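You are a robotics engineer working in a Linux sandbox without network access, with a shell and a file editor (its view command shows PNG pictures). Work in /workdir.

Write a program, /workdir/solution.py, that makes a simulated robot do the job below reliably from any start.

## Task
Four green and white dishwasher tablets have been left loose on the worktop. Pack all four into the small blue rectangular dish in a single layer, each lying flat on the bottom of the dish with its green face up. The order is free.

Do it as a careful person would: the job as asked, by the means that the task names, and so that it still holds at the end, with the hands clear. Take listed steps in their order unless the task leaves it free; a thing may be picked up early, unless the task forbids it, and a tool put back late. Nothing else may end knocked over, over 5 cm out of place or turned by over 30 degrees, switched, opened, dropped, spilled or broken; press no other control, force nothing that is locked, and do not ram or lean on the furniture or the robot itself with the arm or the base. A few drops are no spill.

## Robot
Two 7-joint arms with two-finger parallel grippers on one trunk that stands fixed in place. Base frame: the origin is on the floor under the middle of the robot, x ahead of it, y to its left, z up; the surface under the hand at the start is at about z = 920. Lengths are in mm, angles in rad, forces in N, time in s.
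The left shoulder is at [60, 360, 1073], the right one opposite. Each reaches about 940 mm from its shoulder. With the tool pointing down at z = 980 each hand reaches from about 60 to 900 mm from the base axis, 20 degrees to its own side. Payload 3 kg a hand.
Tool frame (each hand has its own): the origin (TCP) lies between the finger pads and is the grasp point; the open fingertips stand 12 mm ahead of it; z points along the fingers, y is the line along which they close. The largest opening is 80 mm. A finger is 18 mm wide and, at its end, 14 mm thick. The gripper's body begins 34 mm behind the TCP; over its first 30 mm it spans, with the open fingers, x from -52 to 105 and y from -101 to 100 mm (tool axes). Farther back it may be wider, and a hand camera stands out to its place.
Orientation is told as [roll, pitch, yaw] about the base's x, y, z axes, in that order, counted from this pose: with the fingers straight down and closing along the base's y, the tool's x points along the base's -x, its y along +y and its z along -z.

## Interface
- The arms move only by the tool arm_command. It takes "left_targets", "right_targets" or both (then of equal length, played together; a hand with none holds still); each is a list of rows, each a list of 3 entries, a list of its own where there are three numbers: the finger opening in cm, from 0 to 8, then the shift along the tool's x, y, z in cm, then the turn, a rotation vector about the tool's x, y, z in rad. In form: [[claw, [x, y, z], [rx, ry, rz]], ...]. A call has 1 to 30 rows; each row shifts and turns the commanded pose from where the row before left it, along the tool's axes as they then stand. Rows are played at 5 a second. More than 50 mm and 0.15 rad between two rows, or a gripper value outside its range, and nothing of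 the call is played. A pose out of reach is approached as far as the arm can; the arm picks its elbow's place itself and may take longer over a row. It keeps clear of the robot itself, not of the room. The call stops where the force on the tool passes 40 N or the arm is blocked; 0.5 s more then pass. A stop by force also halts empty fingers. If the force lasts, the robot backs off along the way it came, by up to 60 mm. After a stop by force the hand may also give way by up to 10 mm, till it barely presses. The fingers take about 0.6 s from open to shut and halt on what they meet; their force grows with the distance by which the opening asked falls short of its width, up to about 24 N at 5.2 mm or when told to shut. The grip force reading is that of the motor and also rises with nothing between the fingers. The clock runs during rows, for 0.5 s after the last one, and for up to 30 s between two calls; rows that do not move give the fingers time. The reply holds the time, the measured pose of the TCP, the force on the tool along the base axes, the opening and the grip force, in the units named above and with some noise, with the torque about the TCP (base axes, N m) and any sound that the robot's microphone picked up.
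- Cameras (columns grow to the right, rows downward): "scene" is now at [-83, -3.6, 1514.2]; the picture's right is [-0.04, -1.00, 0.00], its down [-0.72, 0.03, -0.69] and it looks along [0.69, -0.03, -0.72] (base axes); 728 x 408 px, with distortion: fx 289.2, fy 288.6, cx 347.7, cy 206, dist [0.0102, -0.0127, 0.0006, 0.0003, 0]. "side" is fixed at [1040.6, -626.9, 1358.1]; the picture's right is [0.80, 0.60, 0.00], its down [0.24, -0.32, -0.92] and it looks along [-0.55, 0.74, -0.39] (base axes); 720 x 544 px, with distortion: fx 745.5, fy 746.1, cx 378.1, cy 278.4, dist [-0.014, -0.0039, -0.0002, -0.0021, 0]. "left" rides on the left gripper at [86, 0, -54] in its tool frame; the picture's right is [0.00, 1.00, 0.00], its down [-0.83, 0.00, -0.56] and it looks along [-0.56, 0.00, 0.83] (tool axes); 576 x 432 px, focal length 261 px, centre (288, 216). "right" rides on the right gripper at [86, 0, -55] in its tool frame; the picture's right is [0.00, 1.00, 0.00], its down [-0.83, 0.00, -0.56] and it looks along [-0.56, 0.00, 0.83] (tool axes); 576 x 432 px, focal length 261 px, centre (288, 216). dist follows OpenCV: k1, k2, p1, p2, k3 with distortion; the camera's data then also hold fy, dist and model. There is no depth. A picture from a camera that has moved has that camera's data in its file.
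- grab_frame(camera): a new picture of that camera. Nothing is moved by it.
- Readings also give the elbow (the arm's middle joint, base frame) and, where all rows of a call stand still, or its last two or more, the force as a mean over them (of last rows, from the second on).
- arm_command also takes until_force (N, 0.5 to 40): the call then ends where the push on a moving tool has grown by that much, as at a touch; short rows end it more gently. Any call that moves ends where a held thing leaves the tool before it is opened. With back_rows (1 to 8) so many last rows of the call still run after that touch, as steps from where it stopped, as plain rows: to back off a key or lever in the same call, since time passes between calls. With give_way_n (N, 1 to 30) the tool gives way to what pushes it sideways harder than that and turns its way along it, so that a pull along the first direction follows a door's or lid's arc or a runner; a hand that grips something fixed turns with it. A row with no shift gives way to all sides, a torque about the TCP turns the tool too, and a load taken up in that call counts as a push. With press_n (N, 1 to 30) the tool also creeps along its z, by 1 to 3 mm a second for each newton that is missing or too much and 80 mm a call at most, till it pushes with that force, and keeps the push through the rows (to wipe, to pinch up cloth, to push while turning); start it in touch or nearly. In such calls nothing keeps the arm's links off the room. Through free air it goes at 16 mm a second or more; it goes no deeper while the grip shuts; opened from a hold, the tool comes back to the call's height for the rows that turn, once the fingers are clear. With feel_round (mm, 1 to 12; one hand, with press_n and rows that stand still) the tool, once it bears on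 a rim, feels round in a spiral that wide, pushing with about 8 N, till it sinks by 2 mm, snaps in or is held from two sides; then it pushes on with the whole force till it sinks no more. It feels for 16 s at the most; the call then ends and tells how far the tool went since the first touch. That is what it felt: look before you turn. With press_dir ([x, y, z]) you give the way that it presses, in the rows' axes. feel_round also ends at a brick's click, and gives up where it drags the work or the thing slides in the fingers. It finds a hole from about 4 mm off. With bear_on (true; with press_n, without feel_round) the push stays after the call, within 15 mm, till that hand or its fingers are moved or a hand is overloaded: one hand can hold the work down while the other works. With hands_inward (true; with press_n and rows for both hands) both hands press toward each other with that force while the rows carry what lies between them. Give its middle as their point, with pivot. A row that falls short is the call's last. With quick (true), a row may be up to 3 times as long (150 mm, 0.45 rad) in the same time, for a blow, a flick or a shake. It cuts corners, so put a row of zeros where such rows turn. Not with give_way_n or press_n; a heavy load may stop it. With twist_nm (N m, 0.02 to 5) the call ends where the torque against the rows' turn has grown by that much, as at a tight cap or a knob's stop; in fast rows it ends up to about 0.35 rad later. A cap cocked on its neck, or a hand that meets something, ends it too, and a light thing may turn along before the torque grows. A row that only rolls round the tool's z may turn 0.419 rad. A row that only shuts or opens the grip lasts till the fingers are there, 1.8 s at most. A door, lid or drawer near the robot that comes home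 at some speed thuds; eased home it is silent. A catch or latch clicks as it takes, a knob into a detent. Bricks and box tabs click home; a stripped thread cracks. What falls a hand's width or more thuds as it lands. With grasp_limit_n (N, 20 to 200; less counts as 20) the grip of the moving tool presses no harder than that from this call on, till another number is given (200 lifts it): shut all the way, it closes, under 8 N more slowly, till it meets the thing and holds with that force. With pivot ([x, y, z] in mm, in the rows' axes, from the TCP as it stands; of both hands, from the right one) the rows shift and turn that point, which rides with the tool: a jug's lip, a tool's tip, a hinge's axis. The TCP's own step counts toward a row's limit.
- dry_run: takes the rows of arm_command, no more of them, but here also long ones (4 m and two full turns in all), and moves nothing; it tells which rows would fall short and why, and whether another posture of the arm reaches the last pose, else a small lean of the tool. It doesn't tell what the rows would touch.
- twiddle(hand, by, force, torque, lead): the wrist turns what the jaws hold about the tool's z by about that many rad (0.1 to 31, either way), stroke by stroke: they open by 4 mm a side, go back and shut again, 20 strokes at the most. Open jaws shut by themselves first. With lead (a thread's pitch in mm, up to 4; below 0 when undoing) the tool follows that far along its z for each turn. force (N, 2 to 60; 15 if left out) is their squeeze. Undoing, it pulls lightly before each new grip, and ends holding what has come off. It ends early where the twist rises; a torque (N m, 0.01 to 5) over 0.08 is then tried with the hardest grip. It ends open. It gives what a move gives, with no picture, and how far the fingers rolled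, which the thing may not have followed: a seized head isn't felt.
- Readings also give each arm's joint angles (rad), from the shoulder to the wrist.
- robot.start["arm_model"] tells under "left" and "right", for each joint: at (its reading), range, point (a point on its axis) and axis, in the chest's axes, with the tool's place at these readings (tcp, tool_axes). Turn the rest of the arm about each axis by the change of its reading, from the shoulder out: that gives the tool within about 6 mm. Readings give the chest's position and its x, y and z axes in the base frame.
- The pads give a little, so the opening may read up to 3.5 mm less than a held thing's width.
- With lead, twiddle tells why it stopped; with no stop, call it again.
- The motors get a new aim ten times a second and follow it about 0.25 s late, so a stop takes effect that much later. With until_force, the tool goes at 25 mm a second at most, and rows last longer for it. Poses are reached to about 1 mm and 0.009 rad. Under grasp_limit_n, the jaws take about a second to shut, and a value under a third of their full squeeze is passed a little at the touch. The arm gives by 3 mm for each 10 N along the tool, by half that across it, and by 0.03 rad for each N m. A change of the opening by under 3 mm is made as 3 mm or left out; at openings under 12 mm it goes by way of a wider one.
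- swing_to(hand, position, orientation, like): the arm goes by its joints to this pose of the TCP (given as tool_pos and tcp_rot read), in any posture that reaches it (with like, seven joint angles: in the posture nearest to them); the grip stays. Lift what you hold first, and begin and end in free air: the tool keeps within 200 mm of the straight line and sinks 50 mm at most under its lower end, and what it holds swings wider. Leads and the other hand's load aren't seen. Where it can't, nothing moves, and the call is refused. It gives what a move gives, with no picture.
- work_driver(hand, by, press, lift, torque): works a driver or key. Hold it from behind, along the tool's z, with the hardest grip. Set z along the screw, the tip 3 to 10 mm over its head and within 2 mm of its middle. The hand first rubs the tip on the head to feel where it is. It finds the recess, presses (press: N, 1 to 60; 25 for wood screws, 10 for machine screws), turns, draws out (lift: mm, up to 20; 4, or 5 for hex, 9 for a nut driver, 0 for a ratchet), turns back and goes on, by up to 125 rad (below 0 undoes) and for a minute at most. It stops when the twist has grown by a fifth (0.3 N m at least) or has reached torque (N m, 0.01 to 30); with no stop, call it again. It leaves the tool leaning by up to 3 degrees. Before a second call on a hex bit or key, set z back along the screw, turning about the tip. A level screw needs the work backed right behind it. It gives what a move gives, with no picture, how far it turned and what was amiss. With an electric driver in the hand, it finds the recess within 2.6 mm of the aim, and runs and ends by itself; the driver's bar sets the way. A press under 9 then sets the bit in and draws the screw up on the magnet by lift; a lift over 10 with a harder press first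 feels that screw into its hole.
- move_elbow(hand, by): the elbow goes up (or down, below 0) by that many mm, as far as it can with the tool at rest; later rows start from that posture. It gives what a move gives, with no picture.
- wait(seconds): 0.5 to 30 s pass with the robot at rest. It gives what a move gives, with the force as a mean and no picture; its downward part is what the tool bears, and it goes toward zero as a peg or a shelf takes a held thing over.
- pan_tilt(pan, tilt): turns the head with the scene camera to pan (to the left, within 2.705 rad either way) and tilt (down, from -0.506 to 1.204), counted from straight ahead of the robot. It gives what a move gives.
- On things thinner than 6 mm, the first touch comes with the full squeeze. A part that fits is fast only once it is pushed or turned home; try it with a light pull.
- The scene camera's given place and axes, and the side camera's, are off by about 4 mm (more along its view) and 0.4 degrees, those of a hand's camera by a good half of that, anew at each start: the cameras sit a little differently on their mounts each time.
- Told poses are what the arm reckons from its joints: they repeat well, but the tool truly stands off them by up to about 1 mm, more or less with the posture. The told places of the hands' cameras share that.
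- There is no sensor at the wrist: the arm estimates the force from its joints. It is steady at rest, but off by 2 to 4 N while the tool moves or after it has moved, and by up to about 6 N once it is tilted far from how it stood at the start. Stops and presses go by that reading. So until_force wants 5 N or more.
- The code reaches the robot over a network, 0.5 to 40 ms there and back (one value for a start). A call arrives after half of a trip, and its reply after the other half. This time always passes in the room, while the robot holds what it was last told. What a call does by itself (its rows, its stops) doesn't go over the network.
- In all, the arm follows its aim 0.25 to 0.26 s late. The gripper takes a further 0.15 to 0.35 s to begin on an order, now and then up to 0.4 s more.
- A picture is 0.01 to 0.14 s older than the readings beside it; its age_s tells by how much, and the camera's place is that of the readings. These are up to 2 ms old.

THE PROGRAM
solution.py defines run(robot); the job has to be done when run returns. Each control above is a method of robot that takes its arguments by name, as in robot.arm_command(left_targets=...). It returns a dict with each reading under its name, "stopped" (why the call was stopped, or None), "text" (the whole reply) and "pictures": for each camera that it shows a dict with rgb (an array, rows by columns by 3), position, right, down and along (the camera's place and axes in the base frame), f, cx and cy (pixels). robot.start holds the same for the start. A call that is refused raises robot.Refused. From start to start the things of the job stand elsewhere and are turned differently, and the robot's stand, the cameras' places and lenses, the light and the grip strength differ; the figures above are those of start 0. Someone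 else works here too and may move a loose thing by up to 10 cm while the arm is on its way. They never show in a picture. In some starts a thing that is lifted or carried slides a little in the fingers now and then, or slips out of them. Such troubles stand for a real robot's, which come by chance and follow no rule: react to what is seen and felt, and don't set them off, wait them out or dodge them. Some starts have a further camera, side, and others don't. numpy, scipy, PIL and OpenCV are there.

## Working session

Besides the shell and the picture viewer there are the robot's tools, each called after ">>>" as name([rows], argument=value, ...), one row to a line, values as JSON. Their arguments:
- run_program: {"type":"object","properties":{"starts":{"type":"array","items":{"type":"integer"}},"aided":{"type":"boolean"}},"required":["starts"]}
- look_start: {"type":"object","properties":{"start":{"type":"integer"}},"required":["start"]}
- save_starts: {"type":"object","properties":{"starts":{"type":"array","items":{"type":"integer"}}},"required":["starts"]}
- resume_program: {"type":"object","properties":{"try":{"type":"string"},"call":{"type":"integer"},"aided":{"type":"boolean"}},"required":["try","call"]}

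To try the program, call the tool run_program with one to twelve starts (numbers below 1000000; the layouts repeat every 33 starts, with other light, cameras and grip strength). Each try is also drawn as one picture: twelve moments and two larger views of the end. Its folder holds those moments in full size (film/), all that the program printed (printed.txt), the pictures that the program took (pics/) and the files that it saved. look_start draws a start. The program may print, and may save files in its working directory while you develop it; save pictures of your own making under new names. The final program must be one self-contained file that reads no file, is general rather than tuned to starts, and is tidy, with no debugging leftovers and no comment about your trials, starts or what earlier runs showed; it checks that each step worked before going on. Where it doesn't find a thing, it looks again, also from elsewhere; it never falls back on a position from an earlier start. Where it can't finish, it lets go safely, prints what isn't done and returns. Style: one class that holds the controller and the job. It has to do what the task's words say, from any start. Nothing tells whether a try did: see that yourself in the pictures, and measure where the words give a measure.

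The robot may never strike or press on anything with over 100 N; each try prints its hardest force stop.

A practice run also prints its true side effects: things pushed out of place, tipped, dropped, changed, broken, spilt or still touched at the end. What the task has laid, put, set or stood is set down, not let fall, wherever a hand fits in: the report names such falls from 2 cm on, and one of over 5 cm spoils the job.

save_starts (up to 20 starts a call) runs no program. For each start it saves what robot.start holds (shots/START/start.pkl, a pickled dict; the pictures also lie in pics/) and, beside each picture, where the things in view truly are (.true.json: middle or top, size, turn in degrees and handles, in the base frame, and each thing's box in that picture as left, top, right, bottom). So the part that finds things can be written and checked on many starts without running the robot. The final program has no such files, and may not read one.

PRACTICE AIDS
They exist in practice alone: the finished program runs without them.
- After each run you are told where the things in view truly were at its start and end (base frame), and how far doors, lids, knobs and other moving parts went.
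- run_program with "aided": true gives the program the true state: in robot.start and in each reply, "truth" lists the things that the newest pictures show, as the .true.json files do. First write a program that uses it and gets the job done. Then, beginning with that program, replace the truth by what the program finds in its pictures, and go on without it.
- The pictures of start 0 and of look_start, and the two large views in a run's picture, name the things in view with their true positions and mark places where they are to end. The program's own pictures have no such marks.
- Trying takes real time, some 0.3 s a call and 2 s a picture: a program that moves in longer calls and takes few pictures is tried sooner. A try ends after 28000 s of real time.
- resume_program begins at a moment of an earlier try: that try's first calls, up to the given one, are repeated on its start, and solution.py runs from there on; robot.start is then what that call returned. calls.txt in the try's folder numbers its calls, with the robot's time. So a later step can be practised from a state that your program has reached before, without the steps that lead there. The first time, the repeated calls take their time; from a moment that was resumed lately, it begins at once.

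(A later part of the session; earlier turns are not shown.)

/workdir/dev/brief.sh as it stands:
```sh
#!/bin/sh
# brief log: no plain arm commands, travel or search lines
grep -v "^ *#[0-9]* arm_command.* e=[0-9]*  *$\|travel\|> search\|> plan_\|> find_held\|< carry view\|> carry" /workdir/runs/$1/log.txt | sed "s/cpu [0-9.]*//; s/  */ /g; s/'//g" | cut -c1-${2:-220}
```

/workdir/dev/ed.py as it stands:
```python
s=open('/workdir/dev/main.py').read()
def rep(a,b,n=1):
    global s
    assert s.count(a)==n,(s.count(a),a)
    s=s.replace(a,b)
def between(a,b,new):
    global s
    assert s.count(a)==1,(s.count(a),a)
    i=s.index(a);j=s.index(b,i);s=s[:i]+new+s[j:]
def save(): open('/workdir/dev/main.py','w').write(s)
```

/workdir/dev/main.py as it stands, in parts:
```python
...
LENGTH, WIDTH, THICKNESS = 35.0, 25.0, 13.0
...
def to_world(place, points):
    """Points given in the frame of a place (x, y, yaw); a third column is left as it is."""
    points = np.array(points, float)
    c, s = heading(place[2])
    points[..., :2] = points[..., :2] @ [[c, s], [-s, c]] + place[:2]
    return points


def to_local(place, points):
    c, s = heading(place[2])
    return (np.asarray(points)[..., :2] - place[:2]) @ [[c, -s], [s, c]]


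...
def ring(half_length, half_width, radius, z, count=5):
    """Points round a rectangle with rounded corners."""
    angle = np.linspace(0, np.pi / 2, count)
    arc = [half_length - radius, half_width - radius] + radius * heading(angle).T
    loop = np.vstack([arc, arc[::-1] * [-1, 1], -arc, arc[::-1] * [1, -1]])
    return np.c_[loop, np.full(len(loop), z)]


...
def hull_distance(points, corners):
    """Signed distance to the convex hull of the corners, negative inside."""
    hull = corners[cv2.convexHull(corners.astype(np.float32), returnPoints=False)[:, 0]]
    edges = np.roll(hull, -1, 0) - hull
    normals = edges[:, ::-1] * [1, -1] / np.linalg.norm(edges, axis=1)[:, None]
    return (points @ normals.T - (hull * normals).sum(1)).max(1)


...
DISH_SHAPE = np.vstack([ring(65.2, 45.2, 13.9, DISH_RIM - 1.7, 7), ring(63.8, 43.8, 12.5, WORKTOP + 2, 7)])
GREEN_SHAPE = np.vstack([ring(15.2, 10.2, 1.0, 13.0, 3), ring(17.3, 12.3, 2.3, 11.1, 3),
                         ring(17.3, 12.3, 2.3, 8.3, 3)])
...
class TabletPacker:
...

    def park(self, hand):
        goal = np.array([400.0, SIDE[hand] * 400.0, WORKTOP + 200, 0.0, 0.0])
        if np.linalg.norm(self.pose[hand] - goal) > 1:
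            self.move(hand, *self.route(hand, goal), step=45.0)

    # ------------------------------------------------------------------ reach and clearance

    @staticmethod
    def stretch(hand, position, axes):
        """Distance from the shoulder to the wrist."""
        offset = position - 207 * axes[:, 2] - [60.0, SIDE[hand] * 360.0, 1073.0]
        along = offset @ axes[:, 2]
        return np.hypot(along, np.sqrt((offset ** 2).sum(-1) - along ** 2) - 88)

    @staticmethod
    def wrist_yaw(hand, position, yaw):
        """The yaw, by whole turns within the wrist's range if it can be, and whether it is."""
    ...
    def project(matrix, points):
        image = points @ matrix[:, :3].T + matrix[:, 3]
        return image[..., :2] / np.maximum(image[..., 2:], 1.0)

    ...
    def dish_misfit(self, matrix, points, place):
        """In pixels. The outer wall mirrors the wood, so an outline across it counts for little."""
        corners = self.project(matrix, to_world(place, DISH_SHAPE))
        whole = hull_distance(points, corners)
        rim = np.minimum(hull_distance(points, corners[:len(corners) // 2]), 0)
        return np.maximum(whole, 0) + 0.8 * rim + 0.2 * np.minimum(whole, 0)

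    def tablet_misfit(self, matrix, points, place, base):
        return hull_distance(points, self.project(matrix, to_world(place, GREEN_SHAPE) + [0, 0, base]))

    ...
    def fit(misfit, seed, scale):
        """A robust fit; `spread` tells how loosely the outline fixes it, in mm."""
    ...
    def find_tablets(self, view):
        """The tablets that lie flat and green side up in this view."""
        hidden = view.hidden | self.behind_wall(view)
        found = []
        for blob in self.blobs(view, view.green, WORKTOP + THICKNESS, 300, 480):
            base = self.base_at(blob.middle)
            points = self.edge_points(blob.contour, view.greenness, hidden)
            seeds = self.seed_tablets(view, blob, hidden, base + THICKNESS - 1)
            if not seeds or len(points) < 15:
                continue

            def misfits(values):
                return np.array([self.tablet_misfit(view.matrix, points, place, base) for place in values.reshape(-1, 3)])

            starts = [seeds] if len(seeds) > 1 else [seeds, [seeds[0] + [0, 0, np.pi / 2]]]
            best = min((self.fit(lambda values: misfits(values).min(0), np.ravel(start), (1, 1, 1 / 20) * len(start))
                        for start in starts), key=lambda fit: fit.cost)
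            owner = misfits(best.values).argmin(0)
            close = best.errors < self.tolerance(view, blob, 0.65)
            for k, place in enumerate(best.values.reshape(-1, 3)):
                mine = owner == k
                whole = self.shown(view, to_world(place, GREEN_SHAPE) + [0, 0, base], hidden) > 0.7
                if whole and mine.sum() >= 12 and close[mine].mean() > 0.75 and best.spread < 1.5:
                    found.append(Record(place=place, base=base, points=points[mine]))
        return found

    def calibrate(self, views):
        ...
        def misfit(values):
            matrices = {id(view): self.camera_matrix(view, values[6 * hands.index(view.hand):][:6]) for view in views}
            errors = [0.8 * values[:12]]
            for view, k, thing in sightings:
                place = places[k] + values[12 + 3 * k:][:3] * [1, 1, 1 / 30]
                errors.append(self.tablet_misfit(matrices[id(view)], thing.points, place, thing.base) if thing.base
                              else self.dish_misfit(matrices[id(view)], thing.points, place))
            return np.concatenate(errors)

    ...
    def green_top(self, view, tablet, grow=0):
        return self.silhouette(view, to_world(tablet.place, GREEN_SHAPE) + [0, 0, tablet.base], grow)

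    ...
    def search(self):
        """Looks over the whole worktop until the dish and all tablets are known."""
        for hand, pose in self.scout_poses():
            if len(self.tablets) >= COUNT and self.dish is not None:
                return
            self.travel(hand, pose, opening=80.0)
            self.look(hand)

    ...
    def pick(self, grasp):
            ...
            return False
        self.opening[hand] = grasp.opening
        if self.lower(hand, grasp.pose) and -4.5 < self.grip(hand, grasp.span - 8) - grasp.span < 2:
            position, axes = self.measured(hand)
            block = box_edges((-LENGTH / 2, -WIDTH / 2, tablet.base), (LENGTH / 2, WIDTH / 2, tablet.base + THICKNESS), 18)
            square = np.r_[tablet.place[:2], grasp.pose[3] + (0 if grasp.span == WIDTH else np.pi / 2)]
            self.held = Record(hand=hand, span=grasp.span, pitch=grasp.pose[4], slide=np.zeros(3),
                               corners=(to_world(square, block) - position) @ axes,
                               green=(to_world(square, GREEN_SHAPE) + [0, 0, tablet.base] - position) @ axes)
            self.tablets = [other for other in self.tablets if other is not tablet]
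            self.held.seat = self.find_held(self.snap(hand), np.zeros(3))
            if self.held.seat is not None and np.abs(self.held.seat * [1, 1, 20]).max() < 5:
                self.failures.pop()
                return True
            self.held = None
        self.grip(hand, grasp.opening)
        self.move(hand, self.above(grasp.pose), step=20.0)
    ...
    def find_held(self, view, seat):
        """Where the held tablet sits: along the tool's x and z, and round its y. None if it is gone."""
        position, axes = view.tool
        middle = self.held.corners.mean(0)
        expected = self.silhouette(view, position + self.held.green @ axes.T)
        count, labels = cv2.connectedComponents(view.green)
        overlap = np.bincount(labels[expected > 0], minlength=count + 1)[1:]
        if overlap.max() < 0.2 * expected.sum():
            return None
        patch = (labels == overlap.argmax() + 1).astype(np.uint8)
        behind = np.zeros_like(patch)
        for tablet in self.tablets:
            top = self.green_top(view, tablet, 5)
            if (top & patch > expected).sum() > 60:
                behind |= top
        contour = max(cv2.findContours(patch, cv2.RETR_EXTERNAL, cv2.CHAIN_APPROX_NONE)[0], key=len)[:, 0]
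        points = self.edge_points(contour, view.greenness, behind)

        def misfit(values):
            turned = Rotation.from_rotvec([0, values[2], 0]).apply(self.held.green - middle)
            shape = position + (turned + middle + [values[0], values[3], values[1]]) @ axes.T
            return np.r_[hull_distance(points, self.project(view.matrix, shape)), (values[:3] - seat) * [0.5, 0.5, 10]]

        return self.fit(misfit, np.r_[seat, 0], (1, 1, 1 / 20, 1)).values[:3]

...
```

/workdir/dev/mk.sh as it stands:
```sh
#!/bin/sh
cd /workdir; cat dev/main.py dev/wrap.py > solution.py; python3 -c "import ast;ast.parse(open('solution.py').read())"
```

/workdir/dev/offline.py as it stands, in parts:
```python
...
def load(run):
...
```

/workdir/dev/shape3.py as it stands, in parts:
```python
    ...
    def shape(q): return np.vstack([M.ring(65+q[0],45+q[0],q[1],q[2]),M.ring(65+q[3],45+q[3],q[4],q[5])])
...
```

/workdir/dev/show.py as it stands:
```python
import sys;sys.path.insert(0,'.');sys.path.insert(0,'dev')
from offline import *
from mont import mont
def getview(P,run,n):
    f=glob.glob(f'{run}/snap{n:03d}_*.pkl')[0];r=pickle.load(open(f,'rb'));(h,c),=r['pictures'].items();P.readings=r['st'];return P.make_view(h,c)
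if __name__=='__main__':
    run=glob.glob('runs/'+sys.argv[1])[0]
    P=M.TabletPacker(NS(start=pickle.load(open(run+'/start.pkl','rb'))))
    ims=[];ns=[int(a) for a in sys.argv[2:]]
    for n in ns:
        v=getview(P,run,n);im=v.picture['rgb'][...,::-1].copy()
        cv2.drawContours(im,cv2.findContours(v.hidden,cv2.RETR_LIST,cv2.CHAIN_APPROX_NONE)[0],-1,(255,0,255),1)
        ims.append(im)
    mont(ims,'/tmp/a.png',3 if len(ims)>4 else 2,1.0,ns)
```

View /tmp/a.png

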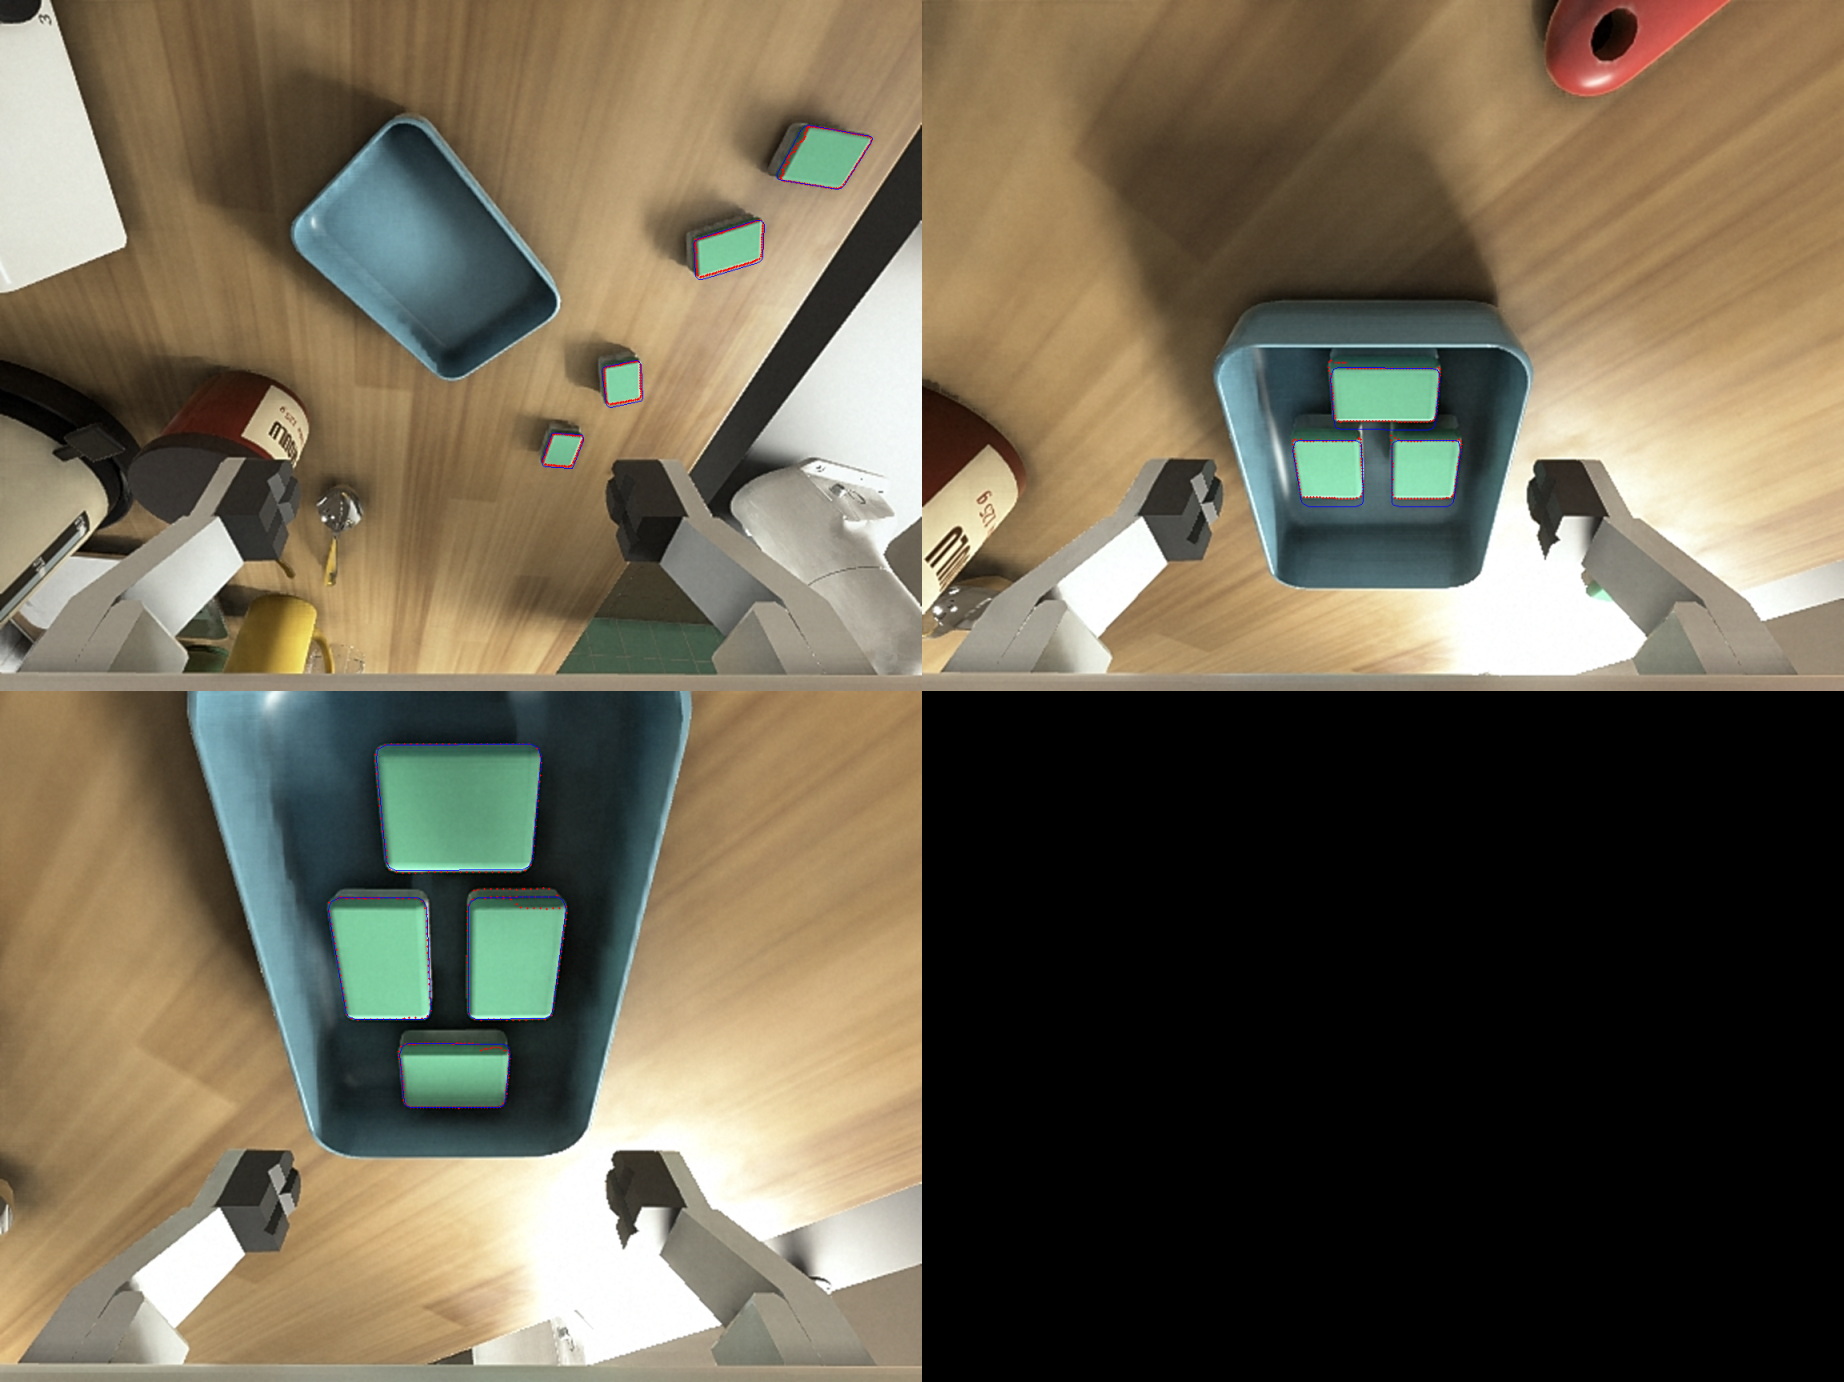

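```bash
cd /workdir; python3 - <<'EOF'
exec(open('/workdir/dev/ed.py').read())
between("GREEN_SHAPE = ","BODY = ","""TABLET_SHAPE = np.vstack([ring(15.2, 10.2, 1.0, THICKNESS, 3)] + [ring(17.3, 12.3, 2.3, z, 3) for z in (11.1, 8.3, 1.0)])
GREEN_SHAPE = TABLET_SHAPE[:36]
""")
between("    def tablet_misfit(","    @staticmethod\n    def fit(",'''    def tablet_misfit(self, matrix, points, shape):
        """In pixels. Where the green seems to end on a side depends on the light, so it counts for little."""
        corners = self.project(matrix, shape)
        top, green, whole = (hull_distance(points, corners[:count]) for count in (24, 36, 48))
        return 0.75 * (np.maximum(whole, 0) + np.minimum(top, 0)) + 0.25 * green

''')
rep("def to_local(place, points):",'''def lying(place, base, shape):
    """The points of a shape that stands at a place and height."""
    return to_world(place, shape) + [0, 0, base]


def to_local(place, points):''')
rep("np.array([self.tablet_misfit(view.matrix, points, place, base) for place in values.reshape(-1, 3)])",
    "np.array([self.tablet_misfit(view.matrix, points, lying(place, base, TABLET_SHAPE))\n                                 for place in values.reshape(-1, 3)])")
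rep("to_world(place, GREEN_SHAPE) + [0, 0, base]","lying(place, base, GREEN_SHAPE)")
rep("to_world(tablet.place, GREEN_SHAPE) + [0, 0, tablet.base]","lying(tablet.place, tablet.base, GREEN_SHAPE)")
rep('''                errors.append(self.tablet_misfit(matrices[id(view)], thing.points, place, thing.base) if thing.base
                              else self.dish_misfit(matrices[id(view)], thing.points, place))''','''                matrix = matrices[id(view)]
                errors.append(self.tablet_misfit(matrix, thing.points, lying(place, thing.base, TABLET_SHAPE))
                              if thing.base else self.dish_misfit(matrix, thing.points, place))''')
rep("green=(to_world(square, GREEN_SHAPE) + [0, 0, tablet.base] - position) @ axes)","shape=(lying(square, tablet.base, TABLET_SHAPE) - position) @ axes)")
rep("position + self.held.green @ axes.T","position + self.held.shape[:len(GREEN_SHAPE)] @ axes.T")
rep("apply(self.held.green - middle)","apply(self.held.shape - middle)")
rep("np.r_[hull_distance(points, self.project(view.matrix, shape)), (values[:3] - seat) * [0.5, 0.5, 10]]","np.r_[self.tablet_misfit(view.matrix, points, shape), (values[:3] - seat) * [0.7, 0.7, 12]]")
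rep("close[mine].mean() > 0.75","close[mine].mean() > 0.7")
save()
EOF
RECAL=1 python3 dev/regress.py '007*' '006*'; dev/mk.sh
```

```text
runs/006_start1 28 ['tab err [ 2.4 -1.9  3.8]']
runs/007_start1 18 ['tab err [-3.2  4.3 89.5]']
runs/007_start2 24 ['tab miss [657.  -67.    0.8] d=138']
runs/007_start3 7 ['tab err [-20.2   3.5   6.4]']
runs/007_start3 10 ['tab err [ 0.5 -6.3 -0.6]']
dish 69 [0.4 0.6 0.2 0.9 2.4 0.3 1.2 3.1 0.9]
tab 195 [0.6 0.8 0.3 1.4 2.2 0.7 2.7 3.5 3.9]
```

>>> run_program(starts=[0,3,5,6,7,8], aided=true)

```text
start 0: the program ran to its end; ended at 161 s after 87 calls; force stops 0; side effects: none; picture: runs/008_start0/film.png
truly, at the start (base frame, mm): dishwasher tablet middle [633.0, 173.0, 927.0], turned -18.0 degrees; tablet dish top [840.0, 33.0, 924.0], turned -89.0 degrees; dishwasher tablet middle [701.0, 64.0, 927.0], turned 107.0 degrees; dishwasher tablet middle [755.0, -73.0, 927.0], turned 179.0 degrees; dishwasher tablet middle [645.0, -211.0, 927.0], turned -41.0 degrees; coffee tin lid middle [855.0, 155.0, 988.0], turned -90.0 degrees; spoon middle [798.0, 310.0, 929.0], turned -97.0 degrees; ground coffee tin middle [855.0, 155.0, 955.0], turned -90.0 degrees; dish brush middle [800.0, -230.0, 940.0], turned -88.0 degrees; tablet dish middle [840.0, 33.0, 934.0], turned -89.0 degrees; teaspoon middle [865.0, 325.0, 927.0], turned -76.0 degrees; left hot plate heat dial middle [893.0, -90.0, 963.0], turned to 210.0 degrees (shut 210.0, open 0.0); kettle switch middle [943.0, 157.0, 958.0], turned to 0.0 degrees (shut 0.0, open 14.0); right hot plate heat dial middle [893.0, -320.0, 963.0], turned to 210.0 degrees (shut 210.0, open 0.0)
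truly, at the end (base frame, mm): dishwasher tablet middle [814.0, 57.0, 931.0], turned 19.0 degrees; tablet dish top [802.0, 26.0, 924.0], turned -71.0 degrees; dishwasher tablet middle [776.0, 44.0, 931.0], turned -161.0 degrees; dishwasher tablet middle [791.0, -2.0, 931.0], turned -163.0 degrees; dishwasher tablet middle [828.0, 10.0, 931.0], turned 19.0 degrees
truly, parts that move: left hot plate heat dial turns from 210 (shut) to 0 (open) degrees: 210 at the start, 210 to 210 on the way, 210 at the end; kettle switch turns from 0 (shut) to 14 (open) degrees: 0 at the start, 0 to 0 on the way, 0 at the end; right hot plate heat dial turns from 210 (shut) to 0 (open) degrees: 210 at the start, 210 to 210 on the way, 210 at the end; kettle lid turns from 0 (shut) to 82 (open) degrees: -0 at the start, -0 to -0 on the way, -0 at the end; store cupboard drawer slides from 0 (shut) to 585 (open) mm: 0 at the start, 0 to 0 on the way, 0 at the end; top drawer slides from 0 (shut) to 585 (open) mm: 0 at the start, 0 to 0 on the way, 0 at the end
All four tablets lie in the dish.

start 3: the program ran to its end; ended at 135 s after 75 calls; force stops 0; side effects: none; picture: runs/008_start3/film.png
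truly, at the start (base frame, mm): dishwasher tablet middle [671.0, 272.0, 927.0], turned -23.0 degrees; tablet dish top [750.0, 72.0, 924.0], turned -14.0 degrees; dishwasher tablet middle [603.0, 183.0, 927.0], turned 48.0 degrees; dishwasher tablet middle [633.0, 54.0, 927.0], turned 25.0 degrees; dishwasher tablet middle [523.0, -69.0, 927.0], turned -61.0 degrees; dish brush middle [750.0, -180.0, 940.0], turned -88.0 degrees; left hot plate heat dial middle [843.0, -40.0, 963.0], turned to 210.0 degrees (shut 210.0, open 0.0); tablet dish middle [750.0, 72.0, 934.0], turned -14.0 degrees; spoon middle [748.0, 360.0, 929.0], turned -97.0 degrees; coffee tin lid middle [805.0, 205.0, 988.0], turned -90.0 degrees; right hot plate heat dial middle [843.0, -270.0, 963.0], turned to 210.0 degrees (shut 210.0, open 0.0); ground coffee tin middle [805.0, 205.0, 955.0], turned -90.0 degrees; teaspoon middle [815.0, 375.0, 927.0], turned -76.0 degrees; mug middle [798.0, 525.0, 967.0], turned 155.0 degrees; kettle switch middle [893.0, 207.0, 958.0], turned to 0.0 degrees (shut 0.0, open 14.0)
truly, at the end (base frame, mm): dishwasher tablet middle [781.0, 58.0, 931.0], turned 15.0 degrees; tablet dish top [750.0, 69.0, 924.0], turned -15.0 degrees; dishwasher tablet middle [737.0, 51.0, 931.0], turned -24.0 degrees; dishwasher tablet middle [749.0, 84.0, 931.0], turned 5.0 degrees; dishwasher tablet middle [706.0, 79.0, 931.0], turned -105.0 degrees; spoon middle [748.0, 360.0, 929.0], turned -97.0 degrees; dish brush middle [750.0, -180.0, 940.0], turned -88.0 degrees
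truly, parts that move: left hot plate heat dial turns from 210 (shut) to 0 (open) degrees: 210 at the start, 210 to 210 on the way, 210 at the end; right hot plate heat dial turns from 210 (shut) to 0 (open) degrees: 210 at the start, 210 to 210 on the way, 210 at the end; kettle switch turns from 0 (shut) to 14 (open) degrees: 0 at the start, 0 to 0 on the way, 0 at the end; kettle lid turns from 0 (shut) to 82 (open) degrees: -0 at the start, -0 to -0 on the way, -0 at the end; top drawer slides from 0 (shut) to 585 (open) mm: 0 at the start, 0 to 0 on the way, 0 at the end; store cupboard drawer slides from 0 (shut) to 585 (open) mm: 0 at the start, 0 to 0 on the way, 0 at the end; kitchen scale tare button slides from 0 (shut) to 2 (open) mm: -0 at the start, -0 to -0 on the way, -0 at the end
All four tablets lie in the dish.

start 5: the program ran to its end; ended at 185 s after 120 calls; force stops 0; side effects: none; picture: runs/008_start5/film.png
truly, at the start (base frame, mm): dishwasher tablet middle [580.0, 249.0, 927.0], turned -103.0 degrees; tablet dish top [701.0, 56.0, 924.0], turned -134.0 degrees; dishwasher tablet middle [579.0, 158.0, 927.0], turned 90.0 degrees; dishwasher tablet middle [596.0, -58.0, 927.0], turned 113.0 degrees; dishwasher tablet middle [414.0, -98.0, 927.0], turned -113.0 degrees; dish brush middle [700.0, -180.0, 940.0], turned -88.0 degrees; spoon middle [698.0, 360.0, 929.0], turned -97.0 degrees; coffee tin lid middle [755.0, 205.0, 988.0], turned -90.0 degrees; teaspoon middle [765.0, 375.0, 927.0], turned -76.0 degrees; ground coffee tin middle [755.0, 205.0, 955.0], turned -90.0 degrees; mug middle [748.0, 525.0, 967.0], turned 155.0 degrees; right hot plate heat dial middle [793.0, -270.0, 963.0], turned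 to 210.0 degrees (shut 210.0, open 0.0); left hot plate heat dial middle [793.0, -40.0, 963.0], turned to 210.0 degrees (shut 210.0, open 0.0); tablet dish middle [701.0, 56.0, 934.0], turned -134.0 degrees; kettle switch middle [843.0, 207.0, 958.0], turned to 0.0 degrees (shut 0.0, open 14.0); kitchen scale tare button middle [849.0, 430.0, 939.0], slid to -0.0 (shut 0.0, open 2.0)
truly, at the end (base frame, mm): dishwasher tablet middle [680.0, 68.0, 931.0], turned -134.0 degrees; tablet dish top [701.0, 56.0, 924.0], turned -134.0 degrees; dishwasher tablet middle [706.0, 39.0, 931.0], turned 136.0 degrees; dishwasher tablet middle [672.0, 25.0, 931.0], turned 135.0 degrees; dishwasher tablet middle [725.0, 79.0, 931.0], turned 26.0 degrees; spoon middle [698.0, 360.0, 929.0], turned -97.0 degrees; dish brush middle [700.0, -180.0, 940.0], turned -88.0 degrees; mug middle [748.0, 525.0, 967.0], turned 155.0 degrees; teaspoon middle [765.0, 375.0, 927.0], turned -76.0 degrees; coffee tin lid middle [755.0, 205.0, 988.0], turned -90.0 degrees; ground coffee tin middle [755.0, 205.0, 955.0], turned -90.0 degrees; right hot plate heat dial middle [793.0, -270.0, 963.0], turned to 210.0 degrees (shut 210.0, open 0.0)
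truly, parts that move: right hot plate heat dial turns from 210 (shut) to 0 (open) degrees: 210 at the start, 210 to 210 on the way, 210 at the end; left hot plate heat dial turns from 210 (shut) to 0 (open) degrees: 210 at the start, 210 to 210 on the way, 210 at the end; kettle switch turns from 0 (shut) to 14 (open) degrees: 0 at the start, 0 to 0 on the way, 0 at the end; kitchen scale tare button slides from 0 (shut) to 2 (open) mm: -0 at the start, -0 to -0 on the way, -0 at the end; kettle lid turns from 0 (shut) to 82 (open) degrees: -0 at the start, -0 to -0 on the way, -0 at the end; top drawer slides from 0 (shut) to 585 (open) mm: 0 at the start, 0 to 0 on the way, 0 at the end; store cupboard drawer slides from 0 (shut) to 585 (open) mm: 0 at the start, 0 to 0 on the way, 0 at the end
All four tablets lie in the dish.

start 6: the program ran to its end; ended at 167 s after 107 calls; force stops 0; side effects: none; picture: runs/008_start6/film.png
truly, at the start (base frame, mm): dishwasher tablet middle [552.0, 190.0, 927.0], turned 40.0 degrees; tablet dish top [729.0, 66.0, 924.0], turned -163.0 degrees; dishwasher tablet middle [545.0, 63.0, 927.0], turned 179.0 degrees; dishwasher tablet middle [612.0, -6.0, 927.0], turned -154.0 degrees; dishwasher tablet middle [611.0, -199.0, 927.0], turned -84.0 degrees; coffee tin lid middle [805.0, 205.0, 988.0], turned -90.0 degrees; spoon middle [748.0, 360.0, 929.0], turned -97.0 degrees; ground coffee tin middle [805.0, 205.0, 955.0], turned -90.0 degrees; tablet dish middle [729.0, 66.0, 934.0], turned -163.0 degrees; teaspoon middle [815.0, 375.0, 927.0], turned -76.0 degrees; kettle switch middle [893.0, 207.0, 958.0], turned to 0.0 degrees (shut 0.0, open 14.0); dish brush middle [750.0, -180.0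, 940.0], turned -88.0 degrees; mug middle [798.0, 525.0, 967.0], turned 155.0 degrees; kettle lid middle [991.0, 259.0, 1135.0], turned to -0.0 degrees (shut 0.0, open 82.0); kettle middle [990.0, 231.0, 1034.0], turned -90.0 degrees; left hot plate heat dial middle [843.0, -40.0, 963.0], turned to 210.0 degrees (shut 210.0, open 0.0)
truly, at the end (base frame, mm): dishwasher tablet middle [765.0, 77.0, 931.0], turned -72.0 degrees; tablet dish top [729.0, 66.0, 924.0], turned -163.0 degrees; dishwasher tablet middle [691.0, 54.0, 931.0], turned 107.0 degrees; dishwasher tablet middle [723.0, 86.0, 931.0], turned -163.0 degrees; dishwasher tablet middle [733.0, 54.0, 931.0], turned -152.0 degrees; spoon middle [748.0, 360.0, 929.0], turned -97.0 degrees; dish brush middle [750.0, -180.0, 940.0], turned -88.0 degrees
truly, parts that move: kettle switch turns from 0 (shut) to 14 (open) degrees: 0 at the start, 0 to 0 on the way, 0 at the end; kettle lid turns from 0 (shut) to 82 (open) degrees: -0 at the start, -0 to -0 on the way, -0 at the end; left hot plate heat dial turns from 210 (shut) to 0 (open) degrees: 210 at the start, 210 to 210 on the way, 210 at the end; right hot plate heat dial turns from 210 (shut) to 0 (open) degrees: 210 at the start, 210 to 210 on the way, 210 at the end; store cupboard drawer slides from 0 (shut) to 585 (open) mm: 0 at the start, 0 to 0 on the way, 0 at the end; top drawer slides from 0 (shut) to 585 (open) mm: 0 at the start, 0 to 0 on the way, 0 at the end
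All four tablets lie in the dish.

start 7: the program ran to its end; ended at 344 s after 251 calls; force stops 0; side effects: none; picture: runs/008_start7/film.png
truly, at the start (base frame, mm): dishwasher tablet middle [684.0, 325.0, 927.0], turned -165.0 degrees; tablet dish top [785.0, 83.0, 924.0], turned 87.0 degrees; dishwasher tablet middle [666.0, 124.0, 927.0], turned 10.0 degrees; dishwasher tablet middle [574.0, 52.0, 927.0], turned 153.0 degrees; dishwasher tablet middle [521.0, -12.0, 927.0], turned -150.0 degrees; dish brush middle [750.0, -180.0, 940.0], turned -88.0 degrees; left hot plate heat dial middle [843.0, -40.0, 963.0], turned to 210.0 degrees (shut 210.0, open 0.0); tablet dish middle [785.0, 83.0, 934.0], turned 87.0 degrees; right hot plate heat dial middle [843.0, -270.0, 963.0], turned to 210.0 degrees (shut 210.0, open 0.0); spoon middle [748.0, 360.0, 929.0], turned -97.0 degrees; coffee tin lid middle [805.0, 205.0, 988.0], turned -90.0 degrees; mug middle [798.0, 525.0, 967.0], turned 155.0 degrees; ground coffee tin middle [805.0, 205.0, 955.0], turned -90.0 degrees; hot plate middle [985.0, -155.0, 962.0], turned -90.0 degrees; teaspoon middle [815.0, 375.0, 927.0], turned -76.0 degrees; store cupboard drawer middle [714.0, -132.0, 723.0], slid to 0.0 (shut 0.0, open 585.0)
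truly, at the end (base frame, mm): dishwasher tablet middle [767.0, 73.0, 931.0], turned -164.0 degrees; tablet dish top [755.0, 58.0, 924.0], turned 106.0 degrees; dishwasher tablet middle [589.0, 76.0, 927.0], turned 0.0 degrees; dishwasher tablet middle [736.0, 56.0, 931.0], turned 102.0 degrees; dishwasher tablet middle [761.0, 29.0, 931.0], turned -145.0 degrees; spoon middle [748.0, 360.0, 929.0], turned -97.0 degrees; dish brush middle [750.0, -180.0, 940.0], turned -88.0 degrees
truly, parts that move: left hot plate heat dial turns from 210 (shut) to 0 (open) degrees: 210 at the start, 210 to 210 on the way, 210 at the end; right hot plate heat dial turns from 210 (shut) to 0 (open) degrees: 210 at the start, 210 to 210 on the way, 210 at the end; store cupboard drawer slides from 0 (shut) to 585 (open) mm: 0 at the start, 0 to 0 on the way, 0 at the end; kettle switch turns from 0 (shut) to 14 (open) degrees: 0 at the start, 0 to 0 on the way, 0 at the end; kettle lid turns from 0 (shut) to 82 (open) degrees: -0 at the start, -0 to -0 on the way, -0 at the end; top drawer slides from 0 (shut) to 585 (open) mm: 0 at the start, 0 to 0 on the way, 0 at the end
Not done: 3 of 4 tablets are known to lie in the dish.

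start 8: the program ran to its end; ended at 132 s after 75 calls; force stops 0; side effects: none; picture: runs/008_start8/film.png
truly, at the start (base frame, mm): dishwasher tablet middle [520.0, 200.0, 927.0], turned -90.0 degrees; tablet dish top [613.0, 67.0, 924.0], turned -79.0 degrees; dishwasher tablet middle [590.0, 170.0, 927.0], turned 160.0 degrees; dishwasher tablet middle [495.0, 8.0, 927.0], turned -160.0 degrees; dishwasher tablet middle [594.0, -118.0, 927.0], turned -118.0 degrees; dish brush middle [700.0, -180.0, 940.0], turned -88.0 degrees; right hot plate heat dial middle [793.0, -270.0, 963.0], turned to 210.0 degrees (shut 210.0, open 0.0); coffee tin lid middle [755.0, 205.0, 988.0], turned -90.0 degrees; left hot plate heat dial middle [793.0, -40.0, 963.0], turned to 210.0 degrees (shut 210.0, open 0.0); spoon middle [698.0, 360.0, 929.0], turned -97.0 degrees; ground coffee tin middle [755.0, 205.0, 955.0], turned -90.0 degrees; tablet dish middle [613.0, 67.0, 934.0], turned -79.0 degrees; teaspoon middle [765.0, 375.0, 927.0], turned -76.0 degrees; hot plate middle [935.0, -155.0, 962.0], turned -90.0 degrees; kettle switch middle [843.0, 207.0, 958.0], turned to 0.0 degrees (shut 0.0, open 14.0); kettle lid middle [941.0, 259.0, 1135.0], turned to -0.0 degrees (shut 0.0, open 82.0)
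truly, at the end (base frame, mm): dishwasher tablet middle [594.0, 64.0, 931.0], turned -79.0 degrees; tablet dish top [613.0, 67.0, 924.0], turned -79.0 degrees; dishwasher tablet middle [621.0, 29.0, 931.0], turned -169.0 degrees; dishwasher tablet middle [631.0, 71.0, 931.0], turned -79.0 degrees; dishwasher tablet middle [607.0, 105.0, 931.0], turned 11.0 degrees; spoon middle [698.0, 360.0, 929.0], turned -97.0 degrees; dish brush middle [700.0, -180.0, 940.0], turned -88.0 degrees; mug middle [748.0, 525.0, 967.0], turned 155.0 degrees; teaspoon middle [765.0, 375.0, 927.0], turned -76.0 degrees; coffee tin lid middle [755.0, 205.0, 988.0], turned -90.0 degrees; tumbler middle [705.0, 645.0, 966.0], turned -90.0 degrees; tablet dish middle [613.0, 67.0, 934.0], turned -79.0 degrees; ground coffee tin middle [755.0, 205.0, 955.0], turned -90.0 degrees; right hot plate heat dial middle [793.0, -270.0, 963.0], turned to 210.0 degrees (shut 210.0, open 0.0)
truly, parts that move: right hot plate heat dial turns from 210 (shut) to 0 (open) degrees: 210 at the start, 210 to 210 on the way, 210 at the end; left hot plate heat dial turns from 210 (shut) to 0 (open) degrees: 210 at the start, 210 to 210 on the way, 210 at the end; kettle switch turns from 0 (shut) to 14 (open) degrees: 0 at the start, 0 to 0 on the way, 0 at the end; kettle lid turns from 0 (shut) to 82 (open) degrees: -0 at the start, -0 to -0 on the way, -0 at the end; store cupboard drawer slides from 0 (shut) to 585 (open) mm: 0 at the start, 0 to 0 on the way, 0 at the end; top drawer slides from 0 (shut) to 585 (open) mm: 0 at the start, 0 to 0 on the way, 0 at the end; kitchen scale tare button slides from 0 (shut) to 2 (open) mm: -0 at the start, -0 to -0 on the way, -0 at the end
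All four tablets lie in the dish.
```

```bash
cd /workdir; cat > dev/events.py <<'EOF'
import sys,glob,re,pickle,numpy as np
sys.path.insert(0,'dev');import main as M
from scipy.spatial.transform import Rotation
np.set_printoptions(precision=1,suppress=True,linewidth=200)
for run in sorted(sum([glob.glob('runs/'+a) for a in sys.argv[1:]],[])):
    L=open(run+'/log.txt').read().splitlines();out=[];n=0
    for i,l in enumerate(L):
        l=l.strip()
        m=re.match(r'view (\d+)',l)
        if m:n=int(m[1])
        if l.startswith('< plan_packing'): out.append('m'+re.search(r'margin=([-\w.]+)',l)[1][:3])
        for k,t in (('< pick False','NOPICK'),('> put_aside','ASIDE'),('> lose_held','LOST'),('> shift_dish','SHIFT'),('> relocate','RELOC'),('< set_down False','BLOCKED'),('> inspect','insp'),('< inspect False','BADINSP'),('> rescue','RESCUE'),('> turn_over','TURN'),('> unpack','UNPACK'),('> survey','survey'),('> examine','exam'),('> let_go','LETGO')):
            if l.startswith(k): out.append(f'{t}@{n}')
        if 'STOP' in l: out.append(f'STOP@{n}')
        if 'Traceback' in l: out.append('EXC')
    print(run[5:],' '.join(out))
EOF
python3 dev/events.py '008*'
cat > dev/held.py <<'EOF'
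import sys,glob,re,pickle,numpy as np
np.set_printoptions(precision=1,suppress=True,linewidth=200)
for run in sorted(sum([glob.glob('runs/'+a) for a in sys.argv[1:]],[])):
    F=[l.strip()[12:].split('cpu')[0] for l in open(run+'/log.txt') if '< find_held' in l];k=0;prev=None
    for f in sorted(glob.glob(run+'/snap*.pkl')):
        r=pickle.load(open(f,'rb'));(h,c),=r['pictures'].items();st=r['st'];p=np.array(st[h+'_tool_pos']);rot=st[h+'_tcp_rot']
        if not 19<st[h+'_grip_width']<36.5 or not r['truth']: continue
        T=[t for t in r['truth'] if t['name']=='dishwasher tablet'];t=min(T,key=lambda t:np.linalg.norm(t['centre']-p))
        d=t['centre']-p;y=rot[2];d=np.array([d[0]*np.cos(y)+d[1]*np.sin(y),-d[0]*np.sin(y)+d[1]*np.cos(y),d[2]])
        if p[2]<945: prev=d;pf=F[k]
        else: print(run[5:],f[-14:-4],'w',st[h+'_grip_width'],'pitch',round(-rot[1],2),'true slide',d-prev,'fit',pf,F[k],{a:b for a,b in t.items() if a not in('name','centre','box','yaw')} if np.abs(d-prev).max()>1.6 else '')
        k=min(k+1,len(F)-1)
EOF
python3 dev/held.py '008_start5' '008_start6' | cut -c1-220; dev/brief.sh 008_start7 170 | grep -v "^ < set_down True\|< pick True" | sed -n '38,75p'
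```

```text
008_start0 survey@0 m-6. SHIFT@6 m4.5 m4.5 m4.5 m4.5 insp@24
008_start3 survey@0 m3.9 m3.5 m3.2 m4.9 insp@22
008_start5 survey@0 m5.8 STOP@7 LOST@7 m5.8 m5.8 m5.8 NOPICK@18 m5.8 NOPICK@19 m5.8 m7.2 ASIDE@26 m7.2 ASIDE@31 m7.2 insp@37
008_start6 survey@0 m6.0 m6.0 m5.8 NOPICK@17 m5.8 NOPICK@20 m5.8 m5.8 ASIDE@27 m5.8 insp@33
008_start7 survey@0 m1.7 SHIFT@6 m5.8 m5.8 m4.7 m6.0 STOP@21 NOPICK@22 m6.0 ASIDE@25 m6.0 ASIDE@30 m6.0 ASIDE@35 m6.0 ASIDE@40 m6.0 ASIDE@45 m6.0 ASIDE@50 m6.0 ASIDE@55 m6.0 ASIDE@60 m6.0 ASIDE@65 m6.0 ASIDE@70 m6.0 ASIDE@75
008_start8 survey@0 m6.0 m6.0 m6.0 m6.0 insp@22
008_start5 ap012_left w 24.2 pitch -0.0 true slide [-0.8  0.4 -3.4] fit [-0.83  1.38 -0.02]  [-0.3   4.87 -0.05]  {'size': [35.0, 25.0, 13.0], 'tilt': 2, 'foot_top_z': [953.0, 968.0]}
008_start5 ap016_left w 34.5 pitch -0.42 true slide [-0.3 -0.2 -0.4] fit [-0.91  0.63 -0.  ]  [-2.11  1.49 -0.02]  
008_start5 p022_right w 34.0 pitch -0.0 true slide [0.3 0.1 0.2] fit [-2.02  1.68 -0.02]  [-2.83  2.09 -0.04]  
008_start5 p026_right w 24.4 pitch -0.42 true slide [-0.1 -0.2 -0.4] fit [-3.96  2.11 -0.06]  [ 0.13  1.57 -0.05]  
008_start5 p027_right w 24.2 pitch -0.42 true slide [-0.1  0.1 -1.9] fit [-3.96  2.11 -0.06]  [-3.52  5.46 -0.16]  {'size': [35.0, 25.0, 13.0], 'tilt': 3, 'foot_top_z': [954.0, 970.0]}
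008_start5 ap031_left w 24.4 pitch -0.42 true slide [-0.2  0.5 -0.3] fit [-4.13  1.75 -0.07]  [2.87 6.83 0.64]  
008_start5 ap032_left w 24.4 pitch -0.42 true slide [-0.5  0.7  0.2] fit [-4.13  1.75 -0.07]  [-4.28  1.75 -0.09]  
008_start5 ap036_left w 24.4 pitch -0.21 true slide [-0.9 -0.5  0.1] fit [-3.28  1.64 -0.06]  [-3.23  1.46 -0.07]  
008_start6 ap009_left w 34.2 pitch -0.0 true slide [-0.3 -0.5  0.1] fit [-2.18  2.21  0.08]  [-1.37  2.92 -0.05]  
008_start6 ap013_left w 34.2 pitch 0.01 true slide [ 0.4  0.  -0.7] fit [-1.14  1.27 -0.03]  [-3.33  3.23 -0.06]  
008_start6 ap023_left w 34.2 pitch -0.21 true slide [-0.6  0.1  0.1] fit [-2.25  1.11 -0.04]  [-0.26 -0.6  -0.03]  
008_start6 ap027_left w 34.2 pitch -0.01 true slide [-0.1 -0.1  0.3] fit [-3.96  3.26 -0.02]  [-2.39  1.94 -0.04]  
008_start6 ap028_left w 34.2 pitch -0.0 true slide [-0.2  0.3  0.3] fit [-3.96  3.26 -0.02]  [-3.48  2.93 -0.06]  
008_start6 ap032_left w 34.2 pitch 0.0 true slide [ 0.3 -0.2  0. ] fit [-2.63  1.71  0.04]  [-1.61  1.38 -0.05]  
 view 19 left dish ([750.9 67.41 1.81], err[-0.1 0.4 -0.6]) [([767.22 78.55 0.25], 924.0, err[ 2.2 -0.5 0.4]), ([733.9 60.9 1.74], 924.0, err[ 0.9 -1.1 -0.5])] known 1 2 
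 < find_held [ 1.42 -1.26 -0.01] 
 > set_down t=108.3 [[758.8 34.34], 924.00, -0.99] 
 view 20 left dish None [] known 1 3 
 < plan_packing {cost=0.04, margin=6.00, slots=[[40. 0. 1.57 35. 6. 0.04]]} 
 < plan_transfer [{hand=left, pose=[666.63 122.32 937.13 -1.39 -0.42], span=35.00, opening=44.00, cost=0.28}, [742.27 103.54 941.13 -1.34 -0.42]] 
 > pick t=115.7 [{hand=left, pose=[666.63 122.32 937.13 -1.39 -0.42], span=35.00, opening=44.00, cost=0.28}] 
 view 21 left dish None [([666.15 123.45 0.17], 920.0, err[ 0.1 -0.6 -0.3])] known 1 3 
 #71 arm_command l n=10 t=122.1 p=[667.5 121.3 946.3] r=[ 0. 0.42 -1.4 ] F=[-0.8 0.1 -0.1] w=40.0 e=1288 STOP stopped in row 9 (left hand): the force on the tool changed 
 view 22 left dish None [([665.81 123.57 0.18], 920.0, err[-0.2 -0.4 0.1])] known 1 3 
 < pick False 
 < plan_packing {cost=0.04, margin=6.00, slots=[[40. 0. 1.57 35. 6. 0.04]]} 
 < plan_transfer [{hand=left, pose=[666.31 120.76 937.13 -1.39 -0.42], span=35.00, opening=40.00, cost=0.83}, [742.27 103.54 941.13 -1.34 -0.42]] 
 > pick t=123.9 [{hand=left, pose=[666.31 120.76 937.13 -1.39 -0.42], span=35.00, opening=40.00, cost=0.83}] 
 view 23 left dish None [([665.78 123.74 0.17], 920.0, err[-0.2 -0.3 -0.3])] known 1 3 
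 < find_held [-2.95 1.28 -0.08] 
 view 25 left dish None [] known 0 3 
 < find_held [ 14.51 -14.55 -0.14] 
 > put_aside t=132.4 [] 
 view 26 left dish None [] known 0 3 
 < find_held [-3.81 2.32 -0.1 ] 
 > set_down t=134.9 [[590. 75.], 920.00, -1.57] 
 view 27 left dish None [([589.32 75.68 -0. ], 920.0, err[ 0.3 -0.3 -0.1])] known 1 3 
 < plan_packing {cost=0.04, margin=6.00, slots=[[40. 0. 1.57 35. 6. 0.04]]} 
 < plan_transfer [{hand=left, pose=[589.32 75.68 934.5 -1.57 0. ], span=35.00, opening=49.00, cost=0.01}, [741.61 106.32 938.5 -1.34 0. ]] 
 > pick t=142.8 [{hand=left, pose=[589.32 75.68 934.5 -1.57 0. ], span=35.00, opening=49.00, cost=0.01}] 
 view 28 left dish None [([589.97 74.58 0. ], 920.0, err[ 1. -1.4 0.2])] known 1 3 
 < find_held [-0.49 0.05 -0.02] 
 view 30 left dish None [] known 0 3 
 < find_held [-1.04 0.37 -0.04] 
 > put_aside t=152.9 [] 
 view 31 left dish None [] known 0 3 
 < find_held [-1.62 0.78 -0.03] 
 > set_down t=155.4 [[590. 75.], 920.00, -1.57] 
 view 32 left dish None [([589.62 76.17 -0.02], 920.0, err[ 0.6 -0.8 -0.2])] known 1 3 
 < plan_packing {cost=0.04, margin=6.00, slots=[[40. 0. 1.57 35. 6. 0.04]]} 
 < plan_transfer [{hand=left, pose=[589.59 74.71 936.11 -1.59 -0.21], span=35.00, opening=49.00, cost=0.02}, [741.95 104.9 940.11 -1.34 -0.21]] 
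 > pick t=162.8 [{hand=left, pose=[589.59 74.71 936.11 -1.59 -0.21], span=35.00, opening=49.00, cost=0.02}] 
```

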